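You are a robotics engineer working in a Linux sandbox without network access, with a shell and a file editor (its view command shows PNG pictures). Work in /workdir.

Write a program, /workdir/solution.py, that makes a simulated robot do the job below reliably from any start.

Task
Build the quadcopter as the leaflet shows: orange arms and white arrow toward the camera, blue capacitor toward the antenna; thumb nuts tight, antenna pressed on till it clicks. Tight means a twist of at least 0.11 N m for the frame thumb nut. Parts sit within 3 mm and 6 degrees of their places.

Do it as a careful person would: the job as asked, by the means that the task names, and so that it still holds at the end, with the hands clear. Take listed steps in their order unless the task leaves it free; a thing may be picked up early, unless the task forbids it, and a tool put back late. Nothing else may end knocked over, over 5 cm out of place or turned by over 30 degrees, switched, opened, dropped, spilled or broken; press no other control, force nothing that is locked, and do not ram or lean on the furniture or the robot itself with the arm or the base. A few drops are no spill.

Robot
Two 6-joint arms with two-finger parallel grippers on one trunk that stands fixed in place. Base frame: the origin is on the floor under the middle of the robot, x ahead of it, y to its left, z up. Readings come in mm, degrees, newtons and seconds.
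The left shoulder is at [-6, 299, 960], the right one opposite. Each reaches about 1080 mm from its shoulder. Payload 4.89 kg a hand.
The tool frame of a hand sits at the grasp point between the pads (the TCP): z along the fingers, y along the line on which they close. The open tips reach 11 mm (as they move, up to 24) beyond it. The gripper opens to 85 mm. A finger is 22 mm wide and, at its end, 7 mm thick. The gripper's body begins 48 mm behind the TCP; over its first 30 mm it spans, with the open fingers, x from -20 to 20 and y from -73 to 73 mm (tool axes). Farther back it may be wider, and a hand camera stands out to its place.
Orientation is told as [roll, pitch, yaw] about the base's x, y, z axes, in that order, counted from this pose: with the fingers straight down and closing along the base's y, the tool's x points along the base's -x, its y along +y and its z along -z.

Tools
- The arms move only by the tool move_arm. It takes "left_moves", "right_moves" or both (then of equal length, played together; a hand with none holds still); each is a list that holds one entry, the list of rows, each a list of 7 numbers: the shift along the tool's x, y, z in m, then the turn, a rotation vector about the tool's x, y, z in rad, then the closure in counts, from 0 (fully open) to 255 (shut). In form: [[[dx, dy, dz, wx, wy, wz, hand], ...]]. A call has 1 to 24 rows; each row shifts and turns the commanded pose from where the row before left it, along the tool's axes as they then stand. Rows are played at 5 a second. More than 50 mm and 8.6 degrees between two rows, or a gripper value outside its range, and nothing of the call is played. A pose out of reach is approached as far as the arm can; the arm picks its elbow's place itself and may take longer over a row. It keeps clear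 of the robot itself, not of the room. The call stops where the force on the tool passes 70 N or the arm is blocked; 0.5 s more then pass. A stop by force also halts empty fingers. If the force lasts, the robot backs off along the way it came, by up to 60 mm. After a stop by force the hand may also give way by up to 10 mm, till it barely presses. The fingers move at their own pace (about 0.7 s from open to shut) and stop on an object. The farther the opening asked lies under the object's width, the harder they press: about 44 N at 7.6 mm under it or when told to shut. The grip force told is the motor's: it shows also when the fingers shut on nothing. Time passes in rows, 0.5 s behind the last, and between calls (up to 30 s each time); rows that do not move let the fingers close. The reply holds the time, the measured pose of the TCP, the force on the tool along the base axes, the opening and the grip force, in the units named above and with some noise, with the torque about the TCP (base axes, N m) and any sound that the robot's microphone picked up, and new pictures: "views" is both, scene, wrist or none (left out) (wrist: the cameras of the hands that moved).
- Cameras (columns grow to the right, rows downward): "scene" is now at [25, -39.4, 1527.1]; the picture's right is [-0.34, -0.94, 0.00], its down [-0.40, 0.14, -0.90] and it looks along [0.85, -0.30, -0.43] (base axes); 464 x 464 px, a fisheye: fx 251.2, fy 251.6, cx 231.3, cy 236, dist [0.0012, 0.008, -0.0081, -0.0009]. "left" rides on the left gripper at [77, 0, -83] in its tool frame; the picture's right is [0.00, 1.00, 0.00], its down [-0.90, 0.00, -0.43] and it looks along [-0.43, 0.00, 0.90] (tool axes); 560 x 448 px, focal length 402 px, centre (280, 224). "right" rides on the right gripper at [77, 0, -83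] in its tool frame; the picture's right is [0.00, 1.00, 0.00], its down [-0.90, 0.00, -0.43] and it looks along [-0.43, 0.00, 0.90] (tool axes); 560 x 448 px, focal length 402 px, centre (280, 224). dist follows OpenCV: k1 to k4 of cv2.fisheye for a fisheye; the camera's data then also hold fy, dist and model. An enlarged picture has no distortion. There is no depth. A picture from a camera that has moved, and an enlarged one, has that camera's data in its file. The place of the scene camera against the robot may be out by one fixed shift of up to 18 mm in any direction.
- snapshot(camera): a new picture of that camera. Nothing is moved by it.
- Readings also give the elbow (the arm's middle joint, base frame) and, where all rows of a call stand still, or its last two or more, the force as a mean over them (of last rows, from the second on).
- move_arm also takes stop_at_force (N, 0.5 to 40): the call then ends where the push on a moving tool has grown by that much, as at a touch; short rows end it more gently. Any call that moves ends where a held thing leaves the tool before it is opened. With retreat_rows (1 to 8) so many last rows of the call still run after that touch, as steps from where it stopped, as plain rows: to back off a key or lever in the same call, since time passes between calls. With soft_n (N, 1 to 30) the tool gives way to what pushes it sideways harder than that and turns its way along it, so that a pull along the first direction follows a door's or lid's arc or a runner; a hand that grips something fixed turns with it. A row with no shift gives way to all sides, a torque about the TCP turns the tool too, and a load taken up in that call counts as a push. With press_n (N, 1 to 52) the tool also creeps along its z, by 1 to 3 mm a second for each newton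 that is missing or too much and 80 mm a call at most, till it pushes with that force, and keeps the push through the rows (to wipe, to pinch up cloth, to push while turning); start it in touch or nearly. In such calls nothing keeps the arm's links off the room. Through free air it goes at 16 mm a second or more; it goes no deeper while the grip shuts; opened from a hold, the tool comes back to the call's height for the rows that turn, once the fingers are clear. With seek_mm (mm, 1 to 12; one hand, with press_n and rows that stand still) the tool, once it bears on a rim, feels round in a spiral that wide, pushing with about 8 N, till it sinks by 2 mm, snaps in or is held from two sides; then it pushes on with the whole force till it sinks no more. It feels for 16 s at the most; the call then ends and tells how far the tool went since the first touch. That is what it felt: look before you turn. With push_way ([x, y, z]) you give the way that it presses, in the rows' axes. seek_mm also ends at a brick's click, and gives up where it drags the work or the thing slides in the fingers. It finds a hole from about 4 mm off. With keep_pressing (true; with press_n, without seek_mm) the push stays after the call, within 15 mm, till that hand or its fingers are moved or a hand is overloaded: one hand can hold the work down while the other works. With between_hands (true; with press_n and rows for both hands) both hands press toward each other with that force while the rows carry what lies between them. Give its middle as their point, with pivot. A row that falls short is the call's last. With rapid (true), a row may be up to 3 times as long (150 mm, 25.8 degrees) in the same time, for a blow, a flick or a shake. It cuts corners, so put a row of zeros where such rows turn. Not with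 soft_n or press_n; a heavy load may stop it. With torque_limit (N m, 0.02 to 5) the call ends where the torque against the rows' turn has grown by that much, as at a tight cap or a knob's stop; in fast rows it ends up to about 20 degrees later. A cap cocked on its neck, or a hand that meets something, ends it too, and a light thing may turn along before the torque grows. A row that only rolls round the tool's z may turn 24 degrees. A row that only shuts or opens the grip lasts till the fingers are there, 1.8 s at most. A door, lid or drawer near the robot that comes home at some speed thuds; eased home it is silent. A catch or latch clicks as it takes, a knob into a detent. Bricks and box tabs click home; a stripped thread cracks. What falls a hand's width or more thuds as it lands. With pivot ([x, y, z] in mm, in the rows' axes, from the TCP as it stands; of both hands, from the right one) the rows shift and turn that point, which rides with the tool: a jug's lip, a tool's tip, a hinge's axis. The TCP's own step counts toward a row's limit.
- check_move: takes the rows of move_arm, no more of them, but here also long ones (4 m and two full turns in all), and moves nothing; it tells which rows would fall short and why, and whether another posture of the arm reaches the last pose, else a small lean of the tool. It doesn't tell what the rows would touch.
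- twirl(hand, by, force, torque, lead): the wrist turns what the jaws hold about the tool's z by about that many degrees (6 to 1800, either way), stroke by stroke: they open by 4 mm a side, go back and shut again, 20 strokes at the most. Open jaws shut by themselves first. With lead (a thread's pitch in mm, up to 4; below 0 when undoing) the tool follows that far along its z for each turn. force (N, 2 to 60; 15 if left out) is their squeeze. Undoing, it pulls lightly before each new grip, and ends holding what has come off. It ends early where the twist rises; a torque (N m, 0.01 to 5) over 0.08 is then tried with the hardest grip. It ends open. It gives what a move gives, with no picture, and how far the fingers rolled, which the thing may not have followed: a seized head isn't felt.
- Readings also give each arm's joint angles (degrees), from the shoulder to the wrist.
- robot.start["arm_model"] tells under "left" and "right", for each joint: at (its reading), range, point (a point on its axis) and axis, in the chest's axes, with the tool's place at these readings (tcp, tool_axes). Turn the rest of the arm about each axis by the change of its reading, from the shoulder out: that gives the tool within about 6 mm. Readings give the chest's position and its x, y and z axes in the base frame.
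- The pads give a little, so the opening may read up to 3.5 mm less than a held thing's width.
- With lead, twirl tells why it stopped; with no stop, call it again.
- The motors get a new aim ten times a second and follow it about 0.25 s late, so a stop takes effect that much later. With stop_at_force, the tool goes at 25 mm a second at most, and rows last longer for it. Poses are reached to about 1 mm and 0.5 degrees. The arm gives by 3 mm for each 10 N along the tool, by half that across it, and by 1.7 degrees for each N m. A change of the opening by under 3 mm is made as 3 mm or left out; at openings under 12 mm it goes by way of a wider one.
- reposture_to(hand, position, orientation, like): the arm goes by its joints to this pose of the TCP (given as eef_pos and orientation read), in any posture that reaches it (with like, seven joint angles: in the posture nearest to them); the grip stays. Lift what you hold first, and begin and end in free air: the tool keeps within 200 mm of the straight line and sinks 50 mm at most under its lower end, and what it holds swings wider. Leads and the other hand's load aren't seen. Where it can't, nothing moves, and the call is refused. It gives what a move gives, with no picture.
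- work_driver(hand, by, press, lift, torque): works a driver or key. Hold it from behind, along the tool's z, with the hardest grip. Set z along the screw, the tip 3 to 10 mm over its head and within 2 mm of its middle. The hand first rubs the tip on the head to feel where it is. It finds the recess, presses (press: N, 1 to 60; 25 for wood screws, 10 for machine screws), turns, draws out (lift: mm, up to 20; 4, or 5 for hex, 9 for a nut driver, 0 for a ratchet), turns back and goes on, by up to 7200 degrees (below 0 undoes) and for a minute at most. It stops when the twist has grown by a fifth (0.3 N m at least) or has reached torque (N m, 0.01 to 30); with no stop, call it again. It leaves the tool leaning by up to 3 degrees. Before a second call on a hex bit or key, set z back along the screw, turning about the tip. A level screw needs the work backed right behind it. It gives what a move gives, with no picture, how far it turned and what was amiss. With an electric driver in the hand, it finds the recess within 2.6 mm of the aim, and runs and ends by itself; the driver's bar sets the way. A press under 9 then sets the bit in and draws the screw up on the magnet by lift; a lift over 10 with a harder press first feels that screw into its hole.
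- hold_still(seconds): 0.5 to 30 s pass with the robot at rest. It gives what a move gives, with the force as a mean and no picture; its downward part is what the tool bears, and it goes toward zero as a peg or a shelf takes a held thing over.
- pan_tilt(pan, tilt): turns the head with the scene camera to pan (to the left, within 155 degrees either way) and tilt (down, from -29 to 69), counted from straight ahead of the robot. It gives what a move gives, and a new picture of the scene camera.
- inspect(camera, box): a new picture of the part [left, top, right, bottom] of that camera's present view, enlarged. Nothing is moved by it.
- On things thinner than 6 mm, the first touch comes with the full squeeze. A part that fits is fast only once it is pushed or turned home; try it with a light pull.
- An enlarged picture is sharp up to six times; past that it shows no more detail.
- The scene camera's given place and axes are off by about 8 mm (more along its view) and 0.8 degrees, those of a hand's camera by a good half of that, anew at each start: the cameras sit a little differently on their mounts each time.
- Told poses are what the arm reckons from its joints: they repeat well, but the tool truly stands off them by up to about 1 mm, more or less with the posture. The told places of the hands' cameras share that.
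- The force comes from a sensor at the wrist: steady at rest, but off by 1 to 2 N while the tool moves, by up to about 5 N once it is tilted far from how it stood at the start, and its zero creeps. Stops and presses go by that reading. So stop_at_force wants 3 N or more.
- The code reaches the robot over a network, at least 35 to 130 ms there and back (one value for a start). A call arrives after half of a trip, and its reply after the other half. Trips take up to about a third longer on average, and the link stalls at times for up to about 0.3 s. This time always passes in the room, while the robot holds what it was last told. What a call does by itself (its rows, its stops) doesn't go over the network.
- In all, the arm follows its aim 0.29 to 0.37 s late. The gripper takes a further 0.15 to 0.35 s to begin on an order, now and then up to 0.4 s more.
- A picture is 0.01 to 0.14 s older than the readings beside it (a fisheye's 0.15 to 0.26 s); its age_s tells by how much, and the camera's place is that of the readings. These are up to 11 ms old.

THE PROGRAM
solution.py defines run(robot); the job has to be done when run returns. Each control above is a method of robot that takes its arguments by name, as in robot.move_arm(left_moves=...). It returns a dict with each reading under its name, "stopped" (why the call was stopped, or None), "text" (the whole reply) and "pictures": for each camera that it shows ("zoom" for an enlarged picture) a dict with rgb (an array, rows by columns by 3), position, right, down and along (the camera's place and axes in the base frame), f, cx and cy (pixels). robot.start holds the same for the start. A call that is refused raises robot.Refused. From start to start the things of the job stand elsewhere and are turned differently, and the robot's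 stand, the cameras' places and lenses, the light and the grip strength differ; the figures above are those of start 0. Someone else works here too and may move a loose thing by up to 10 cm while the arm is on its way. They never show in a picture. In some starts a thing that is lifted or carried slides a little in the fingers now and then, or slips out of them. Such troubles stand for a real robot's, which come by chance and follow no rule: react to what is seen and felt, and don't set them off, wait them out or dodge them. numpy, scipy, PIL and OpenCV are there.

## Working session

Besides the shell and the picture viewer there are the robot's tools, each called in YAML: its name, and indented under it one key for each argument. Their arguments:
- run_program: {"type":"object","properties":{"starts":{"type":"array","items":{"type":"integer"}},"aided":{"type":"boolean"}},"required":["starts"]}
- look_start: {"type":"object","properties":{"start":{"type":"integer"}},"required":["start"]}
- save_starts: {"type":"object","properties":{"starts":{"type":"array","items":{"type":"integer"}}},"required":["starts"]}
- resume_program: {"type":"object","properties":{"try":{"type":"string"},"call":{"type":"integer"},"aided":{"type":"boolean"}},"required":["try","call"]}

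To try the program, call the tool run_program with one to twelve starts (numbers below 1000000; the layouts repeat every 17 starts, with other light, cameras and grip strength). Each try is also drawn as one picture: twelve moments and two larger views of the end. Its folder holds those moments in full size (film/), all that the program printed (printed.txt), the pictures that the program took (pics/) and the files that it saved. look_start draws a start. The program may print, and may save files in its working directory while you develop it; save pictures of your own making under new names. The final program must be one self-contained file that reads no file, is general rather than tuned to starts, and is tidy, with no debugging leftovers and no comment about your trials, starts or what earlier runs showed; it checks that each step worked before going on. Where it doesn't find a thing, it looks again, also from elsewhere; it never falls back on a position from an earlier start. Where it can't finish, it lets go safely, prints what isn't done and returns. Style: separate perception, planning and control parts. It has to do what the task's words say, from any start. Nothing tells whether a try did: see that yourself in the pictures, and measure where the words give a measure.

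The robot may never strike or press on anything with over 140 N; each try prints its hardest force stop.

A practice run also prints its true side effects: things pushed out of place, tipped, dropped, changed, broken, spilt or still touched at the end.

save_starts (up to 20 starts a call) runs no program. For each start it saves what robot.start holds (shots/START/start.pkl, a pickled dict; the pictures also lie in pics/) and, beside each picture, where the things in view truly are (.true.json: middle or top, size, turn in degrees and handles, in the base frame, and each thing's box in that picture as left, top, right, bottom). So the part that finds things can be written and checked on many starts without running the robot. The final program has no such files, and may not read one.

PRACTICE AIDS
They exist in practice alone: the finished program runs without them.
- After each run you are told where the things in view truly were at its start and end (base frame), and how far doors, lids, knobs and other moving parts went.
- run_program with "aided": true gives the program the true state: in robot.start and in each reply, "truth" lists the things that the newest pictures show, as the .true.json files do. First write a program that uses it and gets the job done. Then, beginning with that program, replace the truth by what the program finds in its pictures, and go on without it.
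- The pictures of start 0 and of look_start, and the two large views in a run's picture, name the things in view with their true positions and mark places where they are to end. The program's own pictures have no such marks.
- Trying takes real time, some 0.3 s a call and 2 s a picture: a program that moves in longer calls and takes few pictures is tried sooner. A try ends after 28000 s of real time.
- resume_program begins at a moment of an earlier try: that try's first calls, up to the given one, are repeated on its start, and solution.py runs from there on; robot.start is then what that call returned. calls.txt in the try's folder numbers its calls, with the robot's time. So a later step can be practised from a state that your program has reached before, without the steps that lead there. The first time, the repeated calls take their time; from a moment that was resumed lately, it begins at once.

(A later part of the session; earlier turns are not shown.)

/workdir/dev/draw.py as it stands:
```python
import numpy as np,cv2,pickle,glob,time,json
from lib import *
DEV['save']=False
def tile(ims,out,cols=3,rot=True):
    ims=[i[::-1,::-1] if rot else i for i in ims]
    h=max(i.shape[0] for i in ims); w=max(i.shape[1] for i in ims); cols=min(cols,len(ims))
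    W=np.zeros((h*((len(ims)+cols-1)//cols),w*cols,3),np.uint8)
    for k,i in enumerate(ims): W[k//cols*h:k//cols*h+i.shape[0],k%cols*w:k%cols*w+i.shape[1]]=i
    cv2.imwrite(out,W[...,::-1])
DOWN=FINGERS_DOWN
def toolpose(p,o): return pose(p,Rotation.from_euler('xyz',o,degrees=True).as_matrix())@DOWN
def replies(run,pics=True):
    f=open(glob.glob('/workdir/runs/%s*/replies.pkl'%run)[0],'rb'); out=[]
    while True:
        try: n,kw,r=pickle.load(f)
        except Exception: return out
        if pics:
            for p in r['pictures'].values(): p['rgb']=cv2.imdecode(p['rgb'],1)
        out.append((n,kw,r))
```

```bash
cd /workdir && cat dev/t64.py && cat /tmp/a1.txt | cut -c1-150
```

```text
from draw import *
import sys,pickle,lib
lib.DEV['quiet']=True
exec(open('/workdir/dev/mid_%s.py'%sys.argv[1][-3:]).read())
f=open('/workdir/runs/%s/watch.pkl'%sys.argv[1],'rb'); eye=Eye(np.array(END['hands'][0][1]),np.array(END['hands'][0][2]))
core=Shape(BOTTOM_PLATE.pieces+[p.moved(s) for k,s in LEAFLET_STEPS[4:13] for p in k.pieces])
site=np.array(END['site']); arms=[site@s for k,s in LEAFLET_STEPS[:4]]; first=None; i=0; last=None
while True:
    try: tag,n,told,foc,cen,png,hp,rp,ro,nf,_=pickle.load(f)
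    except EOFError: break
    v=View(dict(position=told[:3,3],right=told[:3,0],down=told[:3,1],along=told[:3,2],f=foc,cx=cen[0]+.5,cy=cen[1]+.5,rgb=cv2.imdecode(png,1)),eye,Body(Shape(hand_pieces(85.2)[:4]),hp))
    rh=Body(Shape(hand_pieces(ro)),rp)
    bodies=[Body(core,site)]+[Body(k,T) for (k,_),T in zip(LEAFLET_STEPS,arms)]
    fits=fit_bodies(bodies,[v],[belief((2,2,.1),(.03,.03,2))]+[belief((1.5,1.5,.1),(.1,.1,2),T) for T in arms],(4,2,1) if first is None else (2,1),[rh])
    site=fits[0].pose; site=shift(*site[:2,3],TABLE_Z)@turn('z',heading(site))
    mot=[place(x.pose,(105,0,0)) for x in fits[1:]]
    sk=[np.degrees(place(inverse(site@s),m)[1]/112.5) for m,(k,s) in zip(mot,LEAFLET_STEPS)]
    arms=[site@s@shift(-7.5)@turn('z',a)@shift(7.5) for a,(k,s) in zip(sk,LEAFLET_STEPS)]
    if first is None: first=site
    if i in(0,20): cv2.imwrite('/workdir/pics/w%d.png'%i,overlay(v,[b.at(x.pose) for b,x in zip(bodies,fits)],[rh])[...,::-1])
    print('%3d %5.1f %5.1f %5.2f | %s | %s'%(n,*(site-first)[:2,3],heading(site)-heading(first),' '.join('%4.1f'%a for a in sk),tag),flush=True); i+=1
  6   0.0   0.0  0.00 |  0.3  0.3  0.2  0.2 | begin
 22   0.5  -0.3  0.20 |  0.1  0.2 -0.0 -0.0 | 6 rows roll 1 w 18 z 828.5 F [-0.2 -0.2  1.5] T 0.03 
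 24   0.4  -0.3  0.20 |  0.1  0.1 -0.5 -0.0 | 3 rows roll 1 w 18 z 825.5 F [-0.3  0.4  1.1] T 0.01 
 27   0.4  -0.4  0.17 |  0.0  0.2 -0.4 -0.0 | 4 rows roll 1 w 18 z 823.8 F [-0.2  0.1  1.1] T 0.02 
 29   0.4  -0.3  0.17 |  0.2  0.1 -0.4 -0.0 | 4 rows roll 1 w 18 z 823.9 F [-0.3  0.3  1.1] T 0.00 
 31  -0.1  -0.3  0.24 | -0.2 -0.1 -0.2 -0.1 | 5 rows roll 1 w 18 z 820.1 F [-1.6 -0.1  1.4] T 0.01 
 33  -0.2  -0.3  0.27 | -0.1 -0.1 -0.3 -0.1 | 1 rows roll 1 w 18 z 820.1 F [-0.9 -0.2  3.8] T 0.00 
 35  -0.1  -0.3  0.18 | -0.2 -0.0 -0.2 -0.0 | 8 rows roll 1 w 18 z 820.1 F [-0.1  0.1  1.9] T 0.00 STOP
 37   0.3   0.1 -0.77 |  1.0  1.2  0.6  0.6 | 8 rows roll 165 w 18 z 819.7 F [-4.6  1.6  6.3] T 0.01 
 39   0.4  -0.0 -0.87 |  1.1  1.4  1.2  0.6 | 18 rows roll -165 w 25 z 819.1 F [-0.3  0.2  1.2] T 0.01 
 41   0.4  -0.5 -0.63 |  0.6  1.3  0.9  0.2 | 3 rows roll -165 w 17 z 821.1 F [-1.   1.8  1. ] T 0.00 
 43   0.5  -0.5 -0.60 |  0.6  1.2  1.1  0.1 | 16 rows roll 165 w 17 z 820.5 F [-1.7  0.9  5.2] T 0.00 
 45   0.4  -0.6 -0.65 |  0.6  1.3  0.9  0.2 | 18 rows roll -165 w 25 z 820.3 F [-0.6  0.4  1.1] T 0.00 
 47   0.4  -0.6 -0.62 |  0.5  1.3  0.8  0.2 | 3 rows roll -165 w 18 z 820.4 F [-0.6  1.   1.1] T 0.00 
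 49   0.5  -0.5 -0.60 |  0.5  1.3  1.1  0.2 | 16 rows roll 165 w 18 z 819.8 F [-2.4  0.4  4.8] T 0.02 
 51   0.4  -0.5 -0.65 |  0.7  1.3  0.9  0.2 | 18 rows roll -165 w 25 z 819.6 F [-0.3  0.   1.3] T 0.01 
 53   0.4  -0.6 -0.60 |  0.4  1.3  0.9  0.1 | 3 rows roll -165 w 18 z 819.6 F [-0.5  0.3  0.8] T 0.01 
 55   0.5  -0.6 -0.61 |  0.5  1.4  1.1  0.1 | 16 rows roll 165 w 18 z 818.7 F [-1.6  0.4  5.2] T 0.03 
 57   0.4  -0.5 -0.68 |  0.6  1.4  1.0  0.2 | 18 rows roll -164 w 25 z 818.8 F [-0.4  0.2  1.3] T 0.00 
 59   0.4  -0.7 -0.67 |  0.4  1.4  1.0  0.2 | 3 rows roll -164 w 17 z 818.9 F [-0.5  1.2  1.1] T 0.01 
 61   0.5  -0.6 -0.66 |  0.6  1.4  1.2  0.2 | 16 rows roll 164 w 17 z 818.2 F [-1.8  0.5  5.1] T 0.03 
 63   0.4  -0.6 -0.69 |  0.6  1.4  1.0  0.2 | 18 rows roll -165 w 25 z 818.3 F [-0.5  0.1  0.9] T 0.01 
 65   0.4  -0.7 -0.69 |  0.6  1.5  1.0  0.2 | 3 rows roll -165 w 18 z 818.3 F [-0.5  0.4  1.1] T 0.00 
 67   0.6  -0.7 -0.69 |  0.6  1.5  1.3  0.2 | 16 rows roll 165 w 18 z 817.6 F [-2.1  0.1  5.1] T 0.02 
 69   0.5  -0.7 -0.69 |  0.6  1.5  1.0  0.2 | 18 rows roll -165 w 25 z 817.8 F [-0.3  0.   0.8] T -0.01 
 71   0.5  -0.7 -0.65 |  0.6  1.4  1.0  0.1 | 3 rows roll -165 w 18 z 817.9 F [-0.2  0.5  1. ] T 0.00 
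 73   0.5  -0.6 -0.72 |  0.7  1.5  1.3  0.2 | 16 rows roll 165 w 18 z 817.3 F [-1.5  0.1  5.4] T 0.06 
 75   0.5  -0.7 -0.75 |  0.7  1.6  1.1  0.2 | 18 rows roll -164 w 25 z 816.6 F [-0.1  0.   1. ] T 0.01 
 77   0.5  -0.7 -0.71 |  0.6  1.4  1.2  0.1 | 3 rows roll -165 w 17 z 817.8 F [-0.5 -0.1  0.9] T 0.00 
 79   0.5  -0.6 -0.70 |  0.6  1.4  1.3  0.2 | 16 rows roll -148 w 17 z 817.8 F [-1.2  0.2  2. ] T -0.02 STOP
 81   0.4  -0.6 -0.70 |  0.6  1.5  1.1  0.2 | 4 rows roll -151 w 25 z 819.0 F [-0.2  0.   0.9] T 0.00 
 83   0.3  -0.6 -0.72 |  0.7  1.5  1.2  0.3 | 3 rows roll -151 w 17 z 817.9 F [-0.3  0.   1. ] T 0.00 
 85   0.3  -0.6 -0.69 |  0.6  1.5  1.1  0.2 | 2 rows roll -151 w 17 z 817.9 F [-2.3 -0.1  9.4] T 0.00 
 87   0.4  -0.6 -0.71 |  0.7  1.5  1.2  0.2 | 2 rows roll -146 w 17 z 817.9 F [-2.8 -0.6  9.1] T 0.12 
 89   0.4  -0.6 -0.69 |  0.5  1.4  1.1  0.2 | 2 rows roll -140 w 17 z 817.9 F [-2.1 -0.4  8.9] T 0.11 
 91   0.5  -0.6 -0.72 |  0.6  1.5  1.2  0.1 | 2 rows roll -134 w 17 z 817.9 F [-2.5 -0.3  9.2] T 0.14 
 93   0.5  -0.7 -0.79 |  0.7  1.6  1.2  0.2 | 2 rows roll -128 w 17 z 817.9 F [-2.7 -0.5  8.9] T 0.18 
 95   0.5  -0.7 -0.84 |  0.7  1.6  1.2  0.2 | 2 rows roll -122 w 17 z 817.9 F [-2.7 -0.5  9.1] T 0.18 
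 97   0.5  -0.6 -0.96 |  0.8  1.8  1.2  0.3 | 2 rows roll -116 w 17 z 817.9 F [-2.7 -0.6  8.9] T 0.25 
 99   0.7  -0.7 -0.99 |  0.7  1.9  1.2  0.3 | 1 rows roll -115 w 17 z 817.9 F [-1.4 -0.4  4.7] T 0.09 
101   0.6  -0.6 -1.03 |  0.8  1.9  1.4  0.3 | 1 rows roll -115 w 22 z 817.9 F [-0.3  0.   1. ] T 0.00 
103   0.6  -0.6 -1.01 |  0.7  1.8  1.0  0.4 | fitted
119   0.5  -0.6 -1.09 |  0.7  1.8  1.2  0.5 | 6 rows roll -3 w 18 z 828.7 F [-0.5  0.   1.2] T 0.00 
121   0.5  -0.6 -1.10 |  0.8  1.9  1.2  0.5 | 3 rows roll -3 w 18 z 825.8 F [-0.2  0.3  1.2] T 0.01 
124   0.5  -0.5 -1.10 |  0.8  1.9  1.1  0.5 | 4 rows roll -3 w 18 z 823.9 F [-0.4  0.   1.4] T 0.00 
126   0.1  -1.0 -1.41 |  1.0  1.9  1.7  0.7 | 5 rows roll -3 w 18 z 819.9 F [-0.6  0.1  2.9] T 0.00 
128   0.1  -0.9 -1.41 |  1.0  1.9  1.7  0.7 | 1 rows roll -3 w 18 z 819.9 F [-0.3 -0.2  3.2] T 0.00 
130   0.1  -1.0 -1.41 |  1.0  1.9  1.6  0.7 | 8 rows roll -3 w 18 z 819.9 F [0.  0.1 2.4] T 0.01 STOP
132   0.1  -1.0 -1.37 |  1.0  1.9  1.8  0.6 | 9 rows roll 165 w 18 z 819.5 F [-0.5  0.1  5.9] T 0.02 
134   0.1  -0.9 -1.40 |  1.2  1.9  1.9  0.7 | 18 rows roll -165 w 25 z 819.0 F [-0.1 -0.1  0.9] T 0.00 
136   0.1  -0.9 -1.38 |  1.0  2.0  1.7  0.7 | 3 rows roll -165 w 17 z 820.6 F [-0.5  0.1  1. ] T 0.00 
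138   0.2  -1.0 -1.37 |  1.0  2.0  1.4  0.7 | 16 rows roll 165 w 17 z 819.9 F [-0.8  0.3  4. ] T 0.02 
140   0.2  -0.8 -1.36 |  1.1  1.9  1.6  0.6 | 18 rows roll -165 w 25 z 819.9 F [-0.3  0.1  0.9] T 0.00 
142   0.2  -0.9 -1.36 |  1.0  1.9  1.3  0.7 | 3 rows roll -165 w 18 z 819.8 F [-0.2  0.1  1. ] T 0.00 
144   0.2  -0.8 -1.37 |  1.0  1.9  1.3  0.6 | 16 rows roll 165 w 18 z 819.2 F [-0.8 -0.1  3.8] T 0.03 
146   0.3  -0.8 -1.35 |  1.1  1.9  1.6  0.7 | 18 rows roll -165 w 25 z 819.5 F [-0.6 -0.2  0.9] T 0.00 
148   0.2  -0.7 -1.32 |  1.0  1.9  1.7  0.7 | 3 rows roll -165 w 18 z 819.5 F [-0.5 -0.5  1.3] T 0.01 
150   0.3  -0.8 -1.27 |  0.8  1.8  1.5  0.5 | 16 rows roll 165 w 18 z 818.7 F [-0.9 -0.4  5.1] T 0.03 
152   0.4  -0.7 -1.33 |  1.0  2.0  1.9  0.7 | 18 rows roll -165 w 25 z 818.3 F [-0.2  0.1  0.9] T 0.00 
154   0.4  -0.7 -1.29 |  0.9  1.9  1.5  0.6 | 3 rows roll -165 w 17 z 818.0 F [-0.9 -0.6  1.1] T 0.00 
156   0.1  -0.9 -1.43 |  1.0  1.9  1.6  0.5 | 16 rows roll 165 w 17 z 817.2 F [-4.1 -1.3  4.2] T 0.02 
158   0.2  -0.9 -1.47 |  1.0  2.0  1.4  0.6 | 18 rows roll -165 w 25 z 817.7 F [-0.3 -0.1  0.7] T 0.00 
160   0.2  -1.0 -1.47 |  0.9  2.1  1.8  0.5 | 3 rows roll -165 w 18 z 817.7 F [-0.1  0.5  1. ] T -0.01 
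162   0.2  -0.9 -1.47 |  0.9  2.1  1.6  0.5 | 16 rows roll 166 w 18 z 817.0 F [-0.8  0.7  3.5] T 0.03 
164   0.3  -0.9 -1.45 |  1.0  2.0  1.6  0.6 | 18 rows roll -166 w 25 z 817.2 F [-0.3  0.   1. ] T 0.00 
166   0.2  -0.9 -1.50 |  1.0  2.1  1.3  0.6 | 3 rows roll -165 w 18 z 817.2 F [-0.2 -0.1  1. ] T 0.00 
168   0.2  -1.0 -1.47 |  1.0  2.0  1.2  0.6 | 16 rows roll 165 w 18 z 816.6 F [-0.6 -0.3  4.2] T 0.07 
170   0.2  -0.9 -1.51 |  1.1  2.0  1.4  0.6 | 18 rows roll -165 w 25 z 817.1 F [-0.1 -0.1  0.9] T 0.00 
172   0.2  -0.8 -1.46 |  1.0  2.0  1.3  0.6 | 3 rows roll -165 w 17 z 817.1 F [-0.2 -0.3  0.8] T 0.00 
174   0.2  -0.8 -1.43 |  1.0  1.9  1.6  0.6 | 16 rows roll -150 w 17 z 817.1 F [-0.6 -0.3  0.6] T -0.01 STOP
176   0.2  -0.8 -1.47 |  1.0  2.0  1.7  0.6 | 4 rows roll -153 w 25 z 818.0 F [-0.2  0.1  0.9] T -0.01 
178   0.2  -0.9 -1.45 |  1.0  2.0  1.4  0.5 | 3 rows roll -153 w 17 z 818.0 F [0.  0.3 0.9] T -0.01 
180   0.2  -0.8 -1.45 |  1.0  1.9  1.4  0.6 | 2 rows roll -153 w 17 z 818.0 F [-2.1 -0.2  8.5] T -0.01 
182   0.2  -0.9 -1.44 |  0.8  1.9  1.4  0.6 | 2 rows roll -147 w 17 z 818.0 F [-2.3 -0.1  8.7] T 0.08 
184   0.3  -0.8 -1.47 |  0.9  2.0  1.3  0.6 | 2 rows roll -141 w 17 z 818.0 F [-2.  -0.5  9. ] T 0.08 
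186   0.3  -0.9 -1.47 |  0.9  2.0  1.4  0.6 | 2 rows roll -135 w 17 z 818.0 F [-2.  -0.3  8.3] T 0.11 
188   0.3  -0.8 -1.47 |  0.9  2.0  1.5  0.6 | 2 rows roll -129 w 17 z 818.0 F [-2.3 -0.4  8.6] T 0.14 
190   0.4  -0.7 -1.47 |  1.0  2.0  1.3  0.6 | 2 rows roll -123 w 17 z 818.0 F [-2.   0.   8.8] T 0.15 
192   0.4  -0.9 -1.50 |  0.9  2.1  1.4  0.6 | 2 rows roll -117 w 17 z 817.9 F [-2.7 -0.5  8.3] T 0.18 
194   0.4  -0.8 -1.47 |  0.9  2.0  1.4  0.6 | 2 rows roll -111 w 17 z 817.9 F [-2.3  0.   8.7] T 0.18 
196   0.5  -0.9 -1.51 |  1.0  2.1  1.4  0.6 | 1 rows roll -111 w 17 z 817.9 F [-1.2  0.2  4.8] T 0.07 
198   0.5  -0.8 -1.51 |  1.0  2.1  1.5  0.6 | 1 rows roll -111 w 22 z 816.7 F [-0.2  0.1  0.9] T 0.02 
200   0.4  -0.7 -1.57 |  1.1  2.1  1.6  0.7 | fitted
218   0.5  -0.7 -1.49 |  1.0  2.0  1.3  0.6 | 6 rows roll 3 w 18 z 828.7 F [-0.1  0.2  1.4] T 0.02 
220   0.6  -0.8 -1.48 |  1.0  2.0  1.3  0.5 | 3 rows roll 3 w 18 z 825.7 F [-0.2  0.1  1.1] T 0.01 
223   0.6  -0.8 -1.46 |  0.9  2.0  1.3  0.5 | 4 rows roll 3 w 18 z 823.8 F [-0.1 -0.1  1. ] T 0.00 
225   0.3  -0.9 -1.32 |  0.7  1.9  1.3  0.4 | 5 rows roll 3 w 18 z 820.5 F [-0.3  0.1  3.5] T 0.01 
227   0.3  -0.9 -1.37 |  0.9  1.9  1.3  0.5 | 1 rows roll 3 w 18 z 820.5 F [-0.2  0.1  3.8] T 0.02 
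229   0.4  -0.8 -1.36 |  1.0  1.9  1.2  0.5 | 8 rows roll 3 w 18 z 820.5 F [0.2 0.3 2.6] T 0.02 STOP
231   0.5  -0.8 -1.47 |  0.9  2.0  1.3  0.6 | 8 rows roll 165 w 18 z 820.1 F [-3.1  0.4  5.7] T 0.03 
233   0.6  -0.9 -1.46 |  1.0  2.1  1.3  0.6 | 18 rows roll -165 w 25 z 819.6 F [-0.2  0.   1.1] T -0.01 
235   0.6  -0.9 -1.46 |  1.1  2.1  1.3  0.6 | 3 rows roll -165 w 17 z 821.4 F [-0.3  0.9  1.2] T 0.00 
237   0.7  -1.0 -1.49 |  1.0  2.1  1.3  0.6 | 16 rows roll 165 w 17 z 820.7 F [-1.   0.6  4.7] T 0.02 
239   0.6  -0.9 -1.45 |  0.8  2.1  1.3  0.6 | 18 rows roll -165 w 25 z 820.5 F [-0.3  0.2  1.1] T 0.00 
241   0.7  -0.9 -1.47 |  1.0  2.0  1.3  0.6 | 3 rows roll -165 w 18 z 820.5 F [-0.2  0.3  1.3] T -0.01 
243   0.7  -0.8 -1.47 |  1.0  2.0  1.3  0.7 | 16 rows roll 165 w 18 z 819.8 F [-0.2  0.   3.7] T 0.02 
245   0.7  -0.9 -1.48 |  1.0  2.1  1.3  0.6 | 18 rows roll -165 w 25 z 820.1 F [-0.2  0.2  1. ] T 0.00 
247   0.7  -1.0 -1.48 |  1.0  2.1  1.3  0.6 | 3 rows roll -165 w 18 z 820.2 F [-0.1  0.6  1. ] T 0.00 
249   0.8  -1.0 -1.48 |  0.9  2.1  1.3  0.6 | 16 rows roll 165 w 18 z 819.5 F [-1.3  0.5  5. ] T 0.02 
251   0.8  -0.9 -1.50 |  1.0  2.0  1.3  0.6 | 18 rows roll -165 w 25 z 819.4 F [-0.3  0.   0.9] T 0.02 
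253   0.8  -1.0 -1.49 |  1.0  2.0  1.3  0.6 | 3 rows roll -165 w 17 z 819.5 F [0.2 0.3 1.2] T 0.02 
255   0.7  -1.0 -1.51 |  0.9  2.1  1.4  0.6 | 16 rows roll 165 w 17 z 818.8 F [-1.1  0.4  3. ] T 0.01 
257   0.8  -1.0 -1.52 |  1.0  2.1  1.3  0.7 | 18 rows roll -165 w 25 z 818.7 F [-0.3  0.   0.9] T -0.01 
259   0.8  -1.2 -1.52 |  1.0  2.1  1.4  0.6 | 3 rows roll -165 w 18 z 818.8 F [-0.1  0.2  0.9] T -0.03 
261   0.8  -1.0 -1.54 |  1.1  2.1  1.4  0.7 | 16 rows roll 165 w 18 z 818.1 F [-0.1  0.3  3.6] T 0.03 
263   0.9  -0.9 -1.60 |  1.0  2.1  1.4  0.7 | 18 rows roll -165 w 25 z 818.0 F [-0.3  0.4  0.7] T 0.01 
265   0.9  -1.2 -1.54 |  0.9  2.0  1.4  0.6 | 3 rows roll -165 w 18 z 818.1 F [-0.1  0.5  0.9] T 0.00 
267   0.9  -0.8 -1.58 |  1.0  2.1  1.3  0.7 | 16 rows roll 165 w 18 z 817.5 F [-0.9 -0.1  3.4] T 0.04 
269   1.0  -0.7 -1.62 |  1.1  2.1  1.3  0.7 | 18 rows roll -165 w 25 z 817.7 F [-0.3  0.1  1.2] T 0.00 
271   0.9  -0.9 -1.60 |  1.1  2.1  1.4  0.7 | 3 rows roll -165 w 17 z 817.9 F [-0.1  0.4  1.1] T 0.00 
273   0.9  -0.9 -1.60 |  1.1  2.1  1.4  0.7 | 16 rows roll -145 w 17 z 817.9 F [-0.2  0.6  1.6] T -0.04 STOP
275   0.9  -1.0 -1.59 |  1.1  2.1  1.5  0.7 | 4 rows roll -146 w 25 z 819.2 F [-0.1  0.1  0.6] T 0.00 
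277   0.9  -1.0 -1.62 |  1.1  2.1  1.6  0.7 | 3 rows roll -146 w 17 z 817.6 F [-0.1  0.3  1. ] T 0.00 
279   0.8  -0.9 -1.65 |  1.2  2.2  1.6  0.7 | 2 rows roll -146 w 17 z 817.6 F [-1.5  0.   6.7] T 0.01 
281   0.9  -0.9 -1.66 |  1.1  2.1  1.9  0.7 | 2 rows roll -140 w 17 z 817.5 F [-1.6  0.2  6.8] T 0.08 
283   0.9  -0.8 -1.70 |  1.2  2.1  1.7  0.8 | 2 rows roll -134 w 17 z 817.5 F [-1.8 -0.1  6.9] T 0.09 
285   0.9  -0.8 -1.72 |  1.0  2.1  1.7  0.8 | 2 rows roll -128 w 17 z 817.5 F [-1.4 -0.1  6.7] T 0.13 
287   0.9  -0.8 -1.75 |  1.0  2.2  1.9  0.8 | 2 rows roll -123 w 17 z 817.5 F [-1.8  0.1  6.8] T 0.15 
289   1.0  -0.8 -1.71 |  1.0  2.1  1.5  0.8 | 2 rows roll -117 w 17 z 817.5 F [-1.6 -0.1  6.7] T 0.17 
291   1.0  -0.8 -1.73 |  1.1  2.0  1.5  0.8 | 2 rows roll -111 w 17 z 817.5 F [-1.8 -0.1  6.9] T 0.18 
293   1.0  -0.8 -1.72 |  1.1  2.0  1.6  0.7 | 2 rows roll -105 w 17 z 817.4 F [-1.3 -0.1  6.6] T 0.24 
295   1.1  -0.8 -1.73 |  1.1  2.0  1.8  0.7 | 1 rows roll -104 w 17 z 817.4 F [-1.2  0.1  4.9] T 0.08 
297   1.2  -0.8 -1.75 |  1.1  2.1  1.3  0.7 | 1 rows roll -104 w 22 z 816.3 F [0.  0.2 1.1] T 0.03 
299   1.1  -1.0 -1.74 |  1.1  2.1  1.6  0.7 | fitted
333   1.1  -0.9 -1.72 |  1.1  2.1  1.3  0.7 | 6 rows roll -3 w 17 z 828.9 F [-0.2  0.4  1.1] T 0.01 
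335   1.2  -0.8 -1.73 |  1.2  2.1  1.5  0.7 | 3 rows roll -3 w 17 z 826.1 F [-0.1  0.2  1.1] T 0.03 
338   1.2  -0.8 -1.75 |  1.2  2.1  1.5  0.7 | 4 rows roll -3 w 17 z 824.8 F [-0.3  0.2  1.1] T 0.01 
340   0.9  -1.1 -1.70 |  1.3  2.2  1.7  0.8 | 5 rows roll -3 w 17 z 820.8 F [-1.2 -0.2  3.6] T 0.01 
342   0.8  -1.2 -1.69 |  1.1  2.1  1.5  0.8 | 1 rows roll -3 w 17 z 820.8 F [-1.3 -0.4  3.8] T 0.01 
344   0.8  -1.0 -1.68 |  1.1  2.1  1.5  0.8 | 8 rows roll -3 w 17 z 820.8 F [-0.3  0.4  2.4] T 0.01 STOP
346   2.5  -0.3 -1.81 |  1.3  2.0  1.2  0.7 | 9 rows roll 165 w 17 z 820.1 F [-1.   0.3  5.2] T 0.03 
348   2.4  -0.2 -1.89 |  1.2  2.1  1.5  0.8 | 18 rows roll -165 w 25 z 819.9 F [0.  0.3 0.6] T 0.01 
350   2.2  -0.8 -1.77 |  1.3  2.1  1.4  0.8 | 3 rows roll -165 w 18 z 821.3 F [0.1 0.8 0.8] T -0.01 
352   2.2  -0.9 -1.73 |  1.1  2.0  1.5  0.7 | 16 rows roll 165 w 18 z 820.3 F [-0.9  0.3  5.1] T 0.01 
354   2.2  -0.9 -1.74 |  1.1  2.0  1.5  0.7 | 18 rows roll -165 w 25 z 820.3 F [-0.1 -0.1  1. ] T 0.00 
356   2.2  -0.8 -1.73 |  1.2  2.1  1.5  0.7 | 3 rows roll -165 w 18 z 820.3 F [-0.3  0.   1.1] T 0.02 
358   2.3  -0.8 -1.72 |  1.1  2.0  1.5  0.7 | 16 rows roll 165 w 18 z 819.7 F [-1.2  0.   5.3] T 0.03 
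360   2.2  -0.8 -1.71 |  1.1  2.1  1.5  0.7 | 18 rows roll -165 w 25 z 819.6 F [-0.2  0.5  1.5] T 0.00 
362   2.3  -0.7 -1.71 |  1.2  2.1  1.3  0.7 | 3 rows roll -165 w 17 z 819.7 F [-0.4 -0.2  1.5] T -0.01 
364   2.4  -0.7 -1.73 |  1.1  2.1  1.5  0.7 | 16 rows roll 165 w 17 z 819.0 F [-1.4 -0.1  5. ] T 0.04 
366   2.3  -0.7 -1.72 |  1.2  1.9  1.4  0.7 | 18 rows roll -165 w 25 z 818.7 F [-0.1  0.1  0.9] T 0.01 
368   2.4  -0.9 -1.75 |  1.3  2.1  1.4  0.7 | 3 rows roll -165 w 18 z 819.7 F [0.1 0.8 2.1] T 0.00 
370   2.2  -0.9 -1.75 |  1.2  2.1  1.4  0.6 | 16 rows roll 165 w 18 z 818.9 F [-0.5  0.8  5.3] T 0.03 
372   2.2  -0.8 -1.73 |  1.1  2.0  1.5  0.7 | 18 rows roll -165 w 25 z 818.4 F [-0.2  0.2  1. ] T 0.00 
374   2.1  -1.0 -1.73 |  1.0  2.0  1.4  0.8 | 3 rows roll -165 w 18 z 818.5 F [0.2 0.5 1.3] T 0.01 
376   2.1  -1.0 -1.74 |  1.2  2.0  1.3  0.7 | 16 rows roll 165 w 18 z 817.6 F [-0.2  0.7  3.8] T 0.03 
378   2.0  -0.9 -1.72 |  1.1  2.0  1.4  0.7 | 18 rows roll -165 w 25 z 817.5 F [-0.1  0.1  0.9] T 0.02 
380   2.1  -0.9 -1.75 |  1.2  1.9  1.5  0.8 | 3 rows roll -165 w 17 z 817.6 F [0.2 0.2 0.8] T 0.02 
382   1.8  -0.9 -1.84 |  1.1  2.1  1.5  0.8 | 16 rows roll 165 w 17 z 817.2 F [0.3 0.  3.9] T 0.05 
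384   1.8  -0.8 -1.85 |  1.1  2.0  1.4  0.8 | 18 rows roll -165 w 25 z 817.6 F [0.  0.4 0.8] T 0.00 
386   1.8  -0.8 -1.86 |  1.1  2.1  1.5  0.8 | 3 rows roll -165 w 18 z 817.6 F [0.1 0.2 0.9] T 0.00 
388   1.7  -0.8 -1.86 |  1.1  2.2  1.5  0.8 | 16 rows roll -128 w 17 z 817.2 F [0.2 0.5 1. ] T -0.06 STOP
390   1.8  -0.8 -1.81 |  1.0  2.0  1.4  0.7 | 4 rows roll -128 w 25 z 818.4 F [-0.2  0.2  0.9] T 0.02 
392   1.8  -0.8 -1.82 |  1.0  2.1  1.4  0.8 | 3 rows roll -128 w 17 z 817.9 F [-0.3  0.3  1. ] T 0.01 
394   1.8  -0.8 -1.80 |  1.1  1.9  1.4  0.8 | 2 rows roll -128 w 17 z 817.8 F [-2.6  0.3  9.1] T 0.01 
396   1.8  -0.8 -1.77 |  1.1  2.0  1.4  0.7 | 2 rows roll -122 w 17 z 817.8 F [-2.6  0.1  9. ] T 0.11 
398   1.9  -0.8 -1.82 |  1.2  2.0  1.4  0.7 | 2 rows roll -116 w 17 z 817.8 F [-2.4  0.2  9.2] T 0.13 
400   1.9  -0.8 -1.82 |  1.1  2.1  1.5  0.7 | 2 rows roll -111 w 17 z 817.8 F [-2.7  0.   9.1] T 0.16 
402   2.1  -0.8 -1.78 |  1.2  2.0  1.3  0.7 | 2 rows roll -104 w 17 z 817.7 F [-3.   0.2  9.4] T 0.20 
404   2.0  -0.8 -1.78 |  1.1  2.0  1.4  0.7 | 2 rows roll -98 w 17 z 817.7 F [-2.7  0.5  9.1] T 0.22 
406   2.1  -0.8 -1.80 |  1.1  1.9  1.4  0.7 | 1 rows roll -98 w 17 z 817.7 F [-1.6  0.4  5.5] T 0.08 
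408   2.1  -0.9 -1.79 |  1.0  1.9  1.4  0.7 | 1 rows roll -98 w 22 z 816.3 F [-0.2  0.3  1.2] T 0.01 
410   2.1  -0.8 -1.86 |  1.2  2.1  1.4  0.8 | fitted
```

```bash
cd /workdir && cat dev/watch_run.py dev/w1.py; sed -n 1,140p src/bb_kinds.py
```

```text
MODEL={'arm_model': {'left': {'at': [26.3, 18.58, 0.0, 78.94, 97.55, 90.02, 26.34], 'range': [[-170.0, 170.0], [-95.0, 112.0], [0.0, 0.0], [2.0, 164.0], [-66.0, 273.0], [-170.0, 170.0], [-175.0, 175.0]], 'point': [[60.0, 420.0, 0.0], [-1.1, 296.3, 0.0], [-1.1, 296.3, 0.0], [178.3, 353.7, 402.9], [526.7, 181.5, 351.5], [470.4, 67.7, 351.5], [560.1, 23.4, 251.6]], 'axis': [[0.0, 0.0, -1.0], [0.443, 0.8965, 0.0], [0.0, 0.0, 0.0], [0.443, 0.8965, 0.0], [-0.443, -0.8965, 0.0], [0.8965, -0.443, 0.0005], [-0.0006, 0.0, 1.0]], 'slides': [False, False, False, False, False, False, False], 'tcp': [560.2, 23.4, 109.5], 'tool_axes': [[-1.0, -0.0007, -0.0006], [-0.0007, 1.0, 0.0], [0.0006, 0.0, -1.0]]}, 'right': {'at': [-23.14, -4.8, 0.0, 105.61, 100.88, 89.98, -23.16], 'range': [[-170.0, 170.0], [-95.0, 112.0], [0.0, 0.0], [2.0, 164.0], [-66.0, 273.0], [-170.0, 170.0], [-175.0, 175.0]], 'point': [[60.0, -420.0, 0.0], [114.2, -293.1, 0.0], [114.2, -293.1, 0.0], [30.1, -399.6, 423.5], [384.1, -550.9, 349.9], [434.0, -434.1, 349.9], [526.1, -473.4, 250.1]], 'axis': [[0.0, 0.0, 1.0], [0.3929, 0.9196, 0.0], [0.0, 0.0, 0.0], [0.3929, 0.9196, 0.0], [-0.3929, -0.9196, 0.0], [-0.9196, 0.3929, -0.0011], [0.0011, -0.0002, -1.0]], 'slides': [False, False, False, False, False, False, False], 'tcp': [526.3, -473.4, 108.0], 'tool_axes': [[-1.0, -0.0004, -0.0011], [-0.0004, 1.0, -0.0002], [0.0011, -0.0002, -1.0]]}}, 'chest position': [-0.0, 0.0, 960.0], 'chest axes': [[1.0, 0.0, 0.0], [0.0, 1.0, 0.0], [0.0, 0.0, 1.0]]}
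def setup(robot):
    robot=Spy(robot)
    robot.start={**MODEL,**robot.start}
    robot.start.update(robot.hold_still(seconds=0.5))
    job=Job(robot); A=np.array
    restore(job,dict(loose=[(n,A(S)) for n,S in END['loose']],fitted=[(n,A(S)) for n,S in END['fitted']],site=A(END['site']),outline=A(END['outline']),fixtures=[(n,A(T)) for n,T in END['fixtures']],hands=[(c,A(e),A(g)) for c,e,g in END['hands']]))
    job.arms.right.set_opening(FULLY_OPEN)
    return job
def watch(job):
    L,R,b=job.arms.left,job.arms.right,job.bench
    L.set_opening(FULLY_OPEN)
    ok=any(job.scout.aim_camera(L,b.site[:3,3]+(0,0,10),530,yaw,55) and not log('watch',yaw,fmt(L.pose)) for yaw in (-70,-90,-50,110,90,70))
    job.arms.park=lambda hand,relief:None if hand is L else Arms.park(job.arms,hand,relief)
    pts=place(b.site,[(a*125,c*115,z) for a in(1,-1) for c in (1,-1) for z in (0,30)])
    def shot(tag):
        v=L.close_view(pts,5); _pickle.dump((tag,DEV['robot'].n,v.told,v.focal,v.centre,cv2.imencode('.png',v.raw)[1],v.hand.pose,R.pose,R.opening,len(b.fitted),b.site),F); F.flush()
    F=open('watch.pkl','wb'); play=R.play
    def played(rows,**kw):
        r=play(rows,**kw)
        if np.linalg.norm((R.pose-b.site)[:2,3])<150 and R.pose[2,3]<TABLE_Z+95: shot('%d rows roll %.0f w %.0f z %.1f F %s T %.2f %s'%(len(rows),R.roll,R.opening,R.pose[2,3],R.force,R.twist,'STOP' if r else ''))
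        return r
    R.play=played; shot('begin'); return shot
def run(robot):
    job=setup(robot); shot=watch(job)
    for kind,seat in LEAFLET_STEPS[13:17]:
        job.persist(job.advance,kind,seat); shot('fitted')
    views=job.scout.view_drone(); [job.bench.skew(p,views) for p in job.bench.fitted[1:5]]


class Shape:
    """Pieces that belong together."""

    def __init__(self, pieces):
        self.pieces = pieces
        self.vertices = np.vstack([piece.vertices for piece in pieces])
        self.low, self.high = self.vertices.min(0), self.vertices.max(0)
        self.centre = (self.low + self.high) / 2
        self.radius = np.linalg.norm(self.vertices - self.centre, axis=1).max()

    @cached_property
    def skin(self):
        return thinned(np.vstack([piece.surface(1.2) for piece in self.pieces]), 0.8)

    @cached_property
    def rough_skin(self):
        return thinned(self.skin, 4.0)


@dataclass(eq=False)
class Body:
    """A shape at a pose."""
    shape: Shape
    pose: np.ndarray

    @property
    def pieces(self):
        return self.shape.pieces

    @property
    def centre(self):
        return place(self.pose, self.shape.centre)

    def at(self, new_pose):
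        return Body(self.shape, new_pose)

    def vertices(self):
        return place(self.pose, self.shape.vertices)

    def spans(self, points, margin=0.0):
        """Whether the points lie over an oblong body whose origin is its middle."""
        local = (np.asarray(points)[..., :2] - self.pose[:2, 3]) @ self.pose[:2, :2]
        return (np.abs(local) < self.shape.high[:2] + margin).all(-1)

    def crossed_by(self, origin, rays):
        """Whether any of the unit rays, given in the body's frame, comes near it."""
        offset = self.shape.centre - origin
        return bool(((rays @ offset) ** 2 >= offset @ offset - self.shape.radius ** 2).any())


# ======================================================================================================
# The kit: how each part is gripped, how it may lie, and where it goes
# ======================================================================================================

@dataclass(eq=False)
class Grip:
    tool: np.ndarray    # the tool's pose in the part's frame
    width: float
    cost: float
    fits: bool          # whether the part can be fitted with it, or only moved
    plunge: float       # how much farther the fingers go down if they meet nothing


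def grips(width, spots, tilts=(0, 15, 30), sides=(0, 180), frame=np.eye(4), fits=True, deepest=np.inf):
    """Grips that close along the y axis of a frame on the part. Each spot is the x and z of the fingertips and
    a cost. The hand may lean by the tilts in the plane of its pads, with its camera on either side.
    Thin parts need all the depth there is: beside them the fingers feel their way down to the deepest z."""
    found = []
    for (x, z, cost), side, tilt in itertools.product(spots, sides, sorted({*tilts, *(-t for t in tilts)})):
        tips = frame @ shift(x, 0, z + 6 * np.sin(np.radians(abs(tilt)))) @ turn("z", side)
        tool = tips @ turn("y", tilt) @ FINGERS_DOWN @ shift(z=-fingertip(width))
        found.append(Grip(tool, width, cost + (tilt < 0) * 0.3 + (side != 0) * 0.7, fits, max(z - deepest, 0)))
    return found


def improvised_grips(shape, frame):
    """Grips from above in a frame on the shape, closing along its y axis on two spots that face each other.
    The shape is mapped in the plane of the pads: how far each side of it stands out, in cells of 1 mm."""
    def under_pads(half_width, lowest, highest):
        size = highest - lowest + 1
        return np.roll(ndimage.maximum_filter(sides, (1, 2 * half_width + 1, size)), -lowest - size // 2, 2)

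    points = place(inverse(frame), shape.skin)
    corner = points.min(0) - (12, 0, 12)
    cells = np.rint(points - corner).astype(int)[:, ::2]
    sides = np.full((2, *cells.max(0) + (13, 64)), -1e3)
    for side, sign in zip(sides, (1, -1)):
        np.maximum.at(side, tuple(cells.T), sign * points[:, 1])
    outer, thickness, found = under_pads(12, -1, 62), under_pads(2, -2, 2).sum(0), []
    middle = place(inverse(frame), shape.centre) - corner
    for depth, cost in ((1, 3), (3, 1.2), (5, 0.4), (9, 0)):
        firm = (outer - under_pads(9, depth, 18) < 0.35).all(0) & (outer.sum(0) > 1.5) & (outer.sum(0) < 72)
        for x, z in np.argwhere(firm & ~np.roll(firm, -1, 1)):
            if (x - round(middle[0])) % 7 or cells[:, 1].max() - z > 62:
                continue
            width = outer[:, x, z].sum()
            contact = (thickness[max(x - 9, 0):x + 10, z + depth:z + 19] > width - 0.7).sum()
            tips = frame @ shift(corner[0] + x, (outer[0, x, z] - outer[1, x, z]) / 2, corner[2] + z)
            if contact:
                total = cost + min(25 / contact, 2) + abs(x - middle[0]) / 25 + 1.5 * (width < 6)
                found += [Grip(tips @ spin @ FINGERS_DOWN @ shift(z=-fingertip(width)), round(width), total, False,
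                               3 * (depth < 5)) for spin in HALF_TURNS]
    return found


class Kind(Shape):
    """A kind of part. Turns are the moves that leave it looking and fitting the same; rests are the ways in which
    it can be laid on a flat floor, the proper one first; slide is how far it goes down over its pins; perch is how
    high above the floor it may be expected, for parts that lie on ribs or on other parts; foot is the point about
    which it may rock as it lies."""

    def __init__(self, name, pieces, key_colour, grip_list=(), slide=0.0, turns=(np.eye(4),), rests=(np.eye(4),),
                 perch=0.0, foot=None):
        super().__init__(pieces)
        self.name, self.key_colour = name, key_colour
        self.slide, self.perch, self.foot = slide, perch, foot
        self.turns = np.array(turns)
        self.rests = [self.grounded(rest) for rest in rests]
        self.round = len(turns) > 2
        self.grips = [grip for grip in grip_list if not self.round or self.across_axis(grip)]
        self.key = Shape([piece for piece in pieces if piece.colour == key_colour and piece.traced])

    def across_axis(self, grip):
        """Whether the pads reach well past the part's axis; a round part slips out of them otherwise."""
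        axis = place(inverse(grip.tool), np.linspace(self.low, self.high, 100) * UP)
        return ((np.abs(axis[:, 0]) < FINGER_WIDTH / 2 - 2.5) & (axis[:, 2] < fingertip(grip.width) - 2.5)).any()

    @cached_property
    def all_grips(self):
        """The usual grips, and those that serve when the part has fallen or lies in a tight place."""
        closings = [np.eye(4)] if self.round else [turn("z", angle) for angle in (0, 90, 45, -45)]
        frames = [closing @ turn("y", angle) for closing in closings for angle in range(0, 360, 15)]
        frames += [SIDES[0] @ turn("y", angle) for angle in range(0, 15 if self.round else 360, 15)]
        return self.grips + [grip for frame in frames for grip in improvised_grips(self, frame)]

    def grounded(self, frame):
        """The pose with this orientation at which the part just touches a floor at height 0."""
        return pose((0, 0, -(self.vertices @ frame[2, :3]).min()), frame[:3, :3])
```

```bash
cd /workdir && cat src_034/g_control.py
```

```text
# ======================================================================================================
# Control
# ======================================================================================================

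MAX_ROWS = 24
SHUT = 255
STILL = np.eye(4)
PAD_OVERLAP = 1.0   # so that no edge of a held part is looked for where it touches the pads


@dataclass
class Load:
    """A part in a hand."""
    part: Part
    grip: Grip
    in_hand: np.ndarray     # the part's pose in the tool frame

    def tool_for(self, part_pose):
        return part_pose @ inverse(self.in_hand)


class Hand:
    """One arm with its gripper and its camera."""

    def __init__(self, robot, side):
        self.robot, self.side = robot, side
        chest = pose(robot.start["chest position"], np.array(robot.start["chest axes"]).T)
        self.kinematics = Kinematics(robot.start["arm_model"][side], chest)
        self.eye = Eye()
        self.offset = np.zeros(3)   # of the tool as the camera's data tell it, from the tool's own reading
        self.load = None
        self.mishaps = []           # tool poses at which a move has gone wrong
        self.closure = 0
        self.read(robot.start)
        self.aim = self.pose

    def read(self, reply):
        rotation = Rotation.from_euler("xyz", reply[f"{self.side}_orientation"], degrees=True).as_matrix()
        self.pose = pose(self.offset + reply[f"{self.side}_eef_pos"], rotation) @ FINGERS_DOWN
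        self.opening = reply[f"{self.side}_gripper_width"]
        self.force = np.array(reply[f"{self.side}_force"])
        self.twist = reply[f"{self.side}_wrist_torque"][2]
        self.roll = reply[f"{self.side}_joint angles"][-1]
        self.heard = reply.get("heard") or ""
        return reply

    # ---- Moving ----

    def row(self, step):
        return [*map(float, step[:3, 3] / 1000), *map(float, to_vector(step)), self.closure]

    def rows_rolling_to(self, roll):
        count = int(abs(roll - self.roll) / 23.5) + 1
        return [self.row(turn("z", (roll - self.roll) / count))] * count

    def play(self, rows, **options):
        """Plays the rows; tells why they were cut short, or None."""
        for first in range(0, len(rows), MAX_ROWS):
            moves = {f"{self.side}_moves": [rows[first:first + MAX_ROWS]]}
            reply = self.read(self.robot.move_arm(**moves, **options))
            if reply["stopped"]:
                self.aim = self.pose
                return reply["stopped"]
        return None

    def follow(self, waypoints, stride=45.0, pause=0, **options):
        """Moves through the poses in rows no longer than stride; tells why it stopped, or None."""
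        rows, previous = [], self.aim
        for waypoint in waypoints:
            count = int(max(distance(previous, waypoint) / stride, angle_between(previous, waypoint) / 8)) + 1
            poses = [blend(previous, waypoint, k / count) for k in range(count + 1)]
            rows += [self.row(inverse(a) @ b) for a, b in zip(poses, poses[1:])]
            previous = waypoint
        self.aim = previous
        return self.play(rows + [self.row(STILL)] * pause, **options)

    def on_target(self):
        return distance(self.aim, self.pose) < 4 and angle_between(self.aim, self.pose) < 2

    def move(self, waypoints, stride=45.0):
        """Moves through free air and comes to rest. The next move makes up for most of what this one missed."""
        stopped = self.follow(waypoints, stride, pause=2)
        if not stopped and not self.on_target():
            self.wait()
        if not stopped and not self.on_target():
            self.aim = self.pose
            stopped = self.follow(waypoints[-1:], stride, pause=2)
        if stopped or not self.on_target():
            self.aim = self.pose
            raise Trouble(f"the {self.side} arm did not get there ({stopped or 'out of reach'})")
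        self.aim = blend(self.aim, self.pose, 0.6)

    def line_up(self, goal, point, tolerance=0.45):
        """Comes down to the goal again and again, till this point of the tool stands right above its place.
        The joints stick too much for small sideways steps."""
        for _ in range(6):
            self.move([raised(goal, 2), goal])
            miss = (place(self.pose, point) - place(goal, point))[:2]
            if np.linalg.norm(miss) < tolerance:
                break
        log("   lined up", _, miss.round(2))  #dev

    def feel(self, goal, stride, force):
        """Moves toward the goal till something is touched; tells whether something was."""
        stopped = self.follow([goal], stride, stop_at_force=force)
        self.check_load()
        return stopped is not None

    def wait(self, seconds=0.5):
        self.read(self.robot.hold_still(seconds=seconds))

    # ---- Gripping ----

    def aim_fingers(self, opening):
        self.closure = int(np.clip(round(SHUT * (1 - opening / FULLY_OPEN)), 0, SHUT))

    def set_opening(self, opening):
        self.aim_fingers(opening)
        self.play([self.row(STILL)])

    def grips(self, width):
        """Whether the fingers have stopped on something about this wide."""
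        return self.closure == SHUT and abs(self.opening - width) < 3.5

    def check_load(self):
        if self.load and not self.grips(self.load.grip.width):
            raise Trouble(f"the {self.load.part.kind.name} has left the fingers")

    def note_load(self):
        """Takes over a new measurement of the held part."""
        self.load.in_hand = inverse(self.pose) @ self.load.part.pose

    def skin(self):
        """Points on the hand and on what it holds, in the tool frame."""
        if not self.load:
            return swept_hand()
        held = place(self.load.in_hand, self.load.part.kind.rough_skin)
        return np.vstack([*hand_skin(self.load.grip.width, 0), held])

    # ---- Taking pictures ----

    def view_from(self, picture):
        """Makes a view of the picture, and brings the tool's pose in line with the camera's told place."""
        view = View(picture, self.eye, None)
        gap = view.told[:3, 3] - (self.pose @ CAMERA_MOUNT)[:3, 3]
        self.offset, self.pose, self.aim = self.offset + gap, shift(*gap) @ self.pose, shift(*gap) @ self.aim
        view.hand = Body(Shape(hand_pieces(self.opening - PAD_OVERLAP * bool(self.load))[:4]), self.pose)
        if self.load:
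            self.load.part.pose = self.pose @ self.load.in_hand
        view.call, view.opening = self.robot.n, self.opening  #dev
        return view

    def wide_view(self):
        return self.view_from(self.robot.snapshot(camera=self.side)["pictures"][self.side])

    def close_view(self, points=(), border=20):
        """An enlarged picture of the part of the camera's view that holds these points and the load."""
        held = place(self.pose @ self.load.in_hand, self.load.part.kind.vertices) if self.load else []
        local = place(inverse(self.pose @ CAMERA_MOUNT @ self.eye.error), [*points, *held])
        pixels = np.clip(PICTURE / 2 + FOCAL * local[:, :2] / np.maximum(local[:, 2:], 1), 0, PICTURE)
        low, high = pixels.min(0) - border, pixels.max(0) + border
        size = PICTURE * np.clip(((high - low) / PICTURE).max(), 0.2, 1.0)
        corner = np.clip((low + high - size) / 2, 0, PICTURE - size)
        window = [int(round(value)) for value in (*corner, *(corner + size))]
        return self.view_from(self.robot.inspect(camera=self.side, box=window)["pictures"]["zoom"])


PARKED = {"left": shift(500, 420, 1020) @ FINGERS_DOWN, "right": shift(500, -520, 1020) @ FINGERS_DOWN}


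class Arms:
    """Both hands, which take turns over the bench."""

    def __init__(self, robot, bench):
        self.bench = bench
        self.hands = self.left, self.right = Hand(robot, "left"), Hand(robot, "right")

    def relief(self):
        return Relief(self.bench.bodies())

    def cross(self, hand, goal, relief):
        lowest, stride = (TABLE_Z + 35, 20) if hand.load else (TABLE_Z + 88, 45)
        hand.move(crossing(hand.kinematics, relief, hand.aim, goal, hand.skin(), lowest), stride)
        hand.check_load()

    def park(self, hand, relief):
        if distance(hand.pose, PARKED[hand.side]) > 10:
            self.cross(hand, PARKED[hand.side], relief)

    def travel(self, hand, goal, aside=0.0):
        """Brings the hand to a clear pose at or over the goal, with the other hand out of the way."""
        relief = self.relief()
        self.park(self.left if hand is self.right else self.right, relief)
        self.cross(hand, vantage(hand.kinematics, relief, goal, hand.skin(), aside), relief)
```

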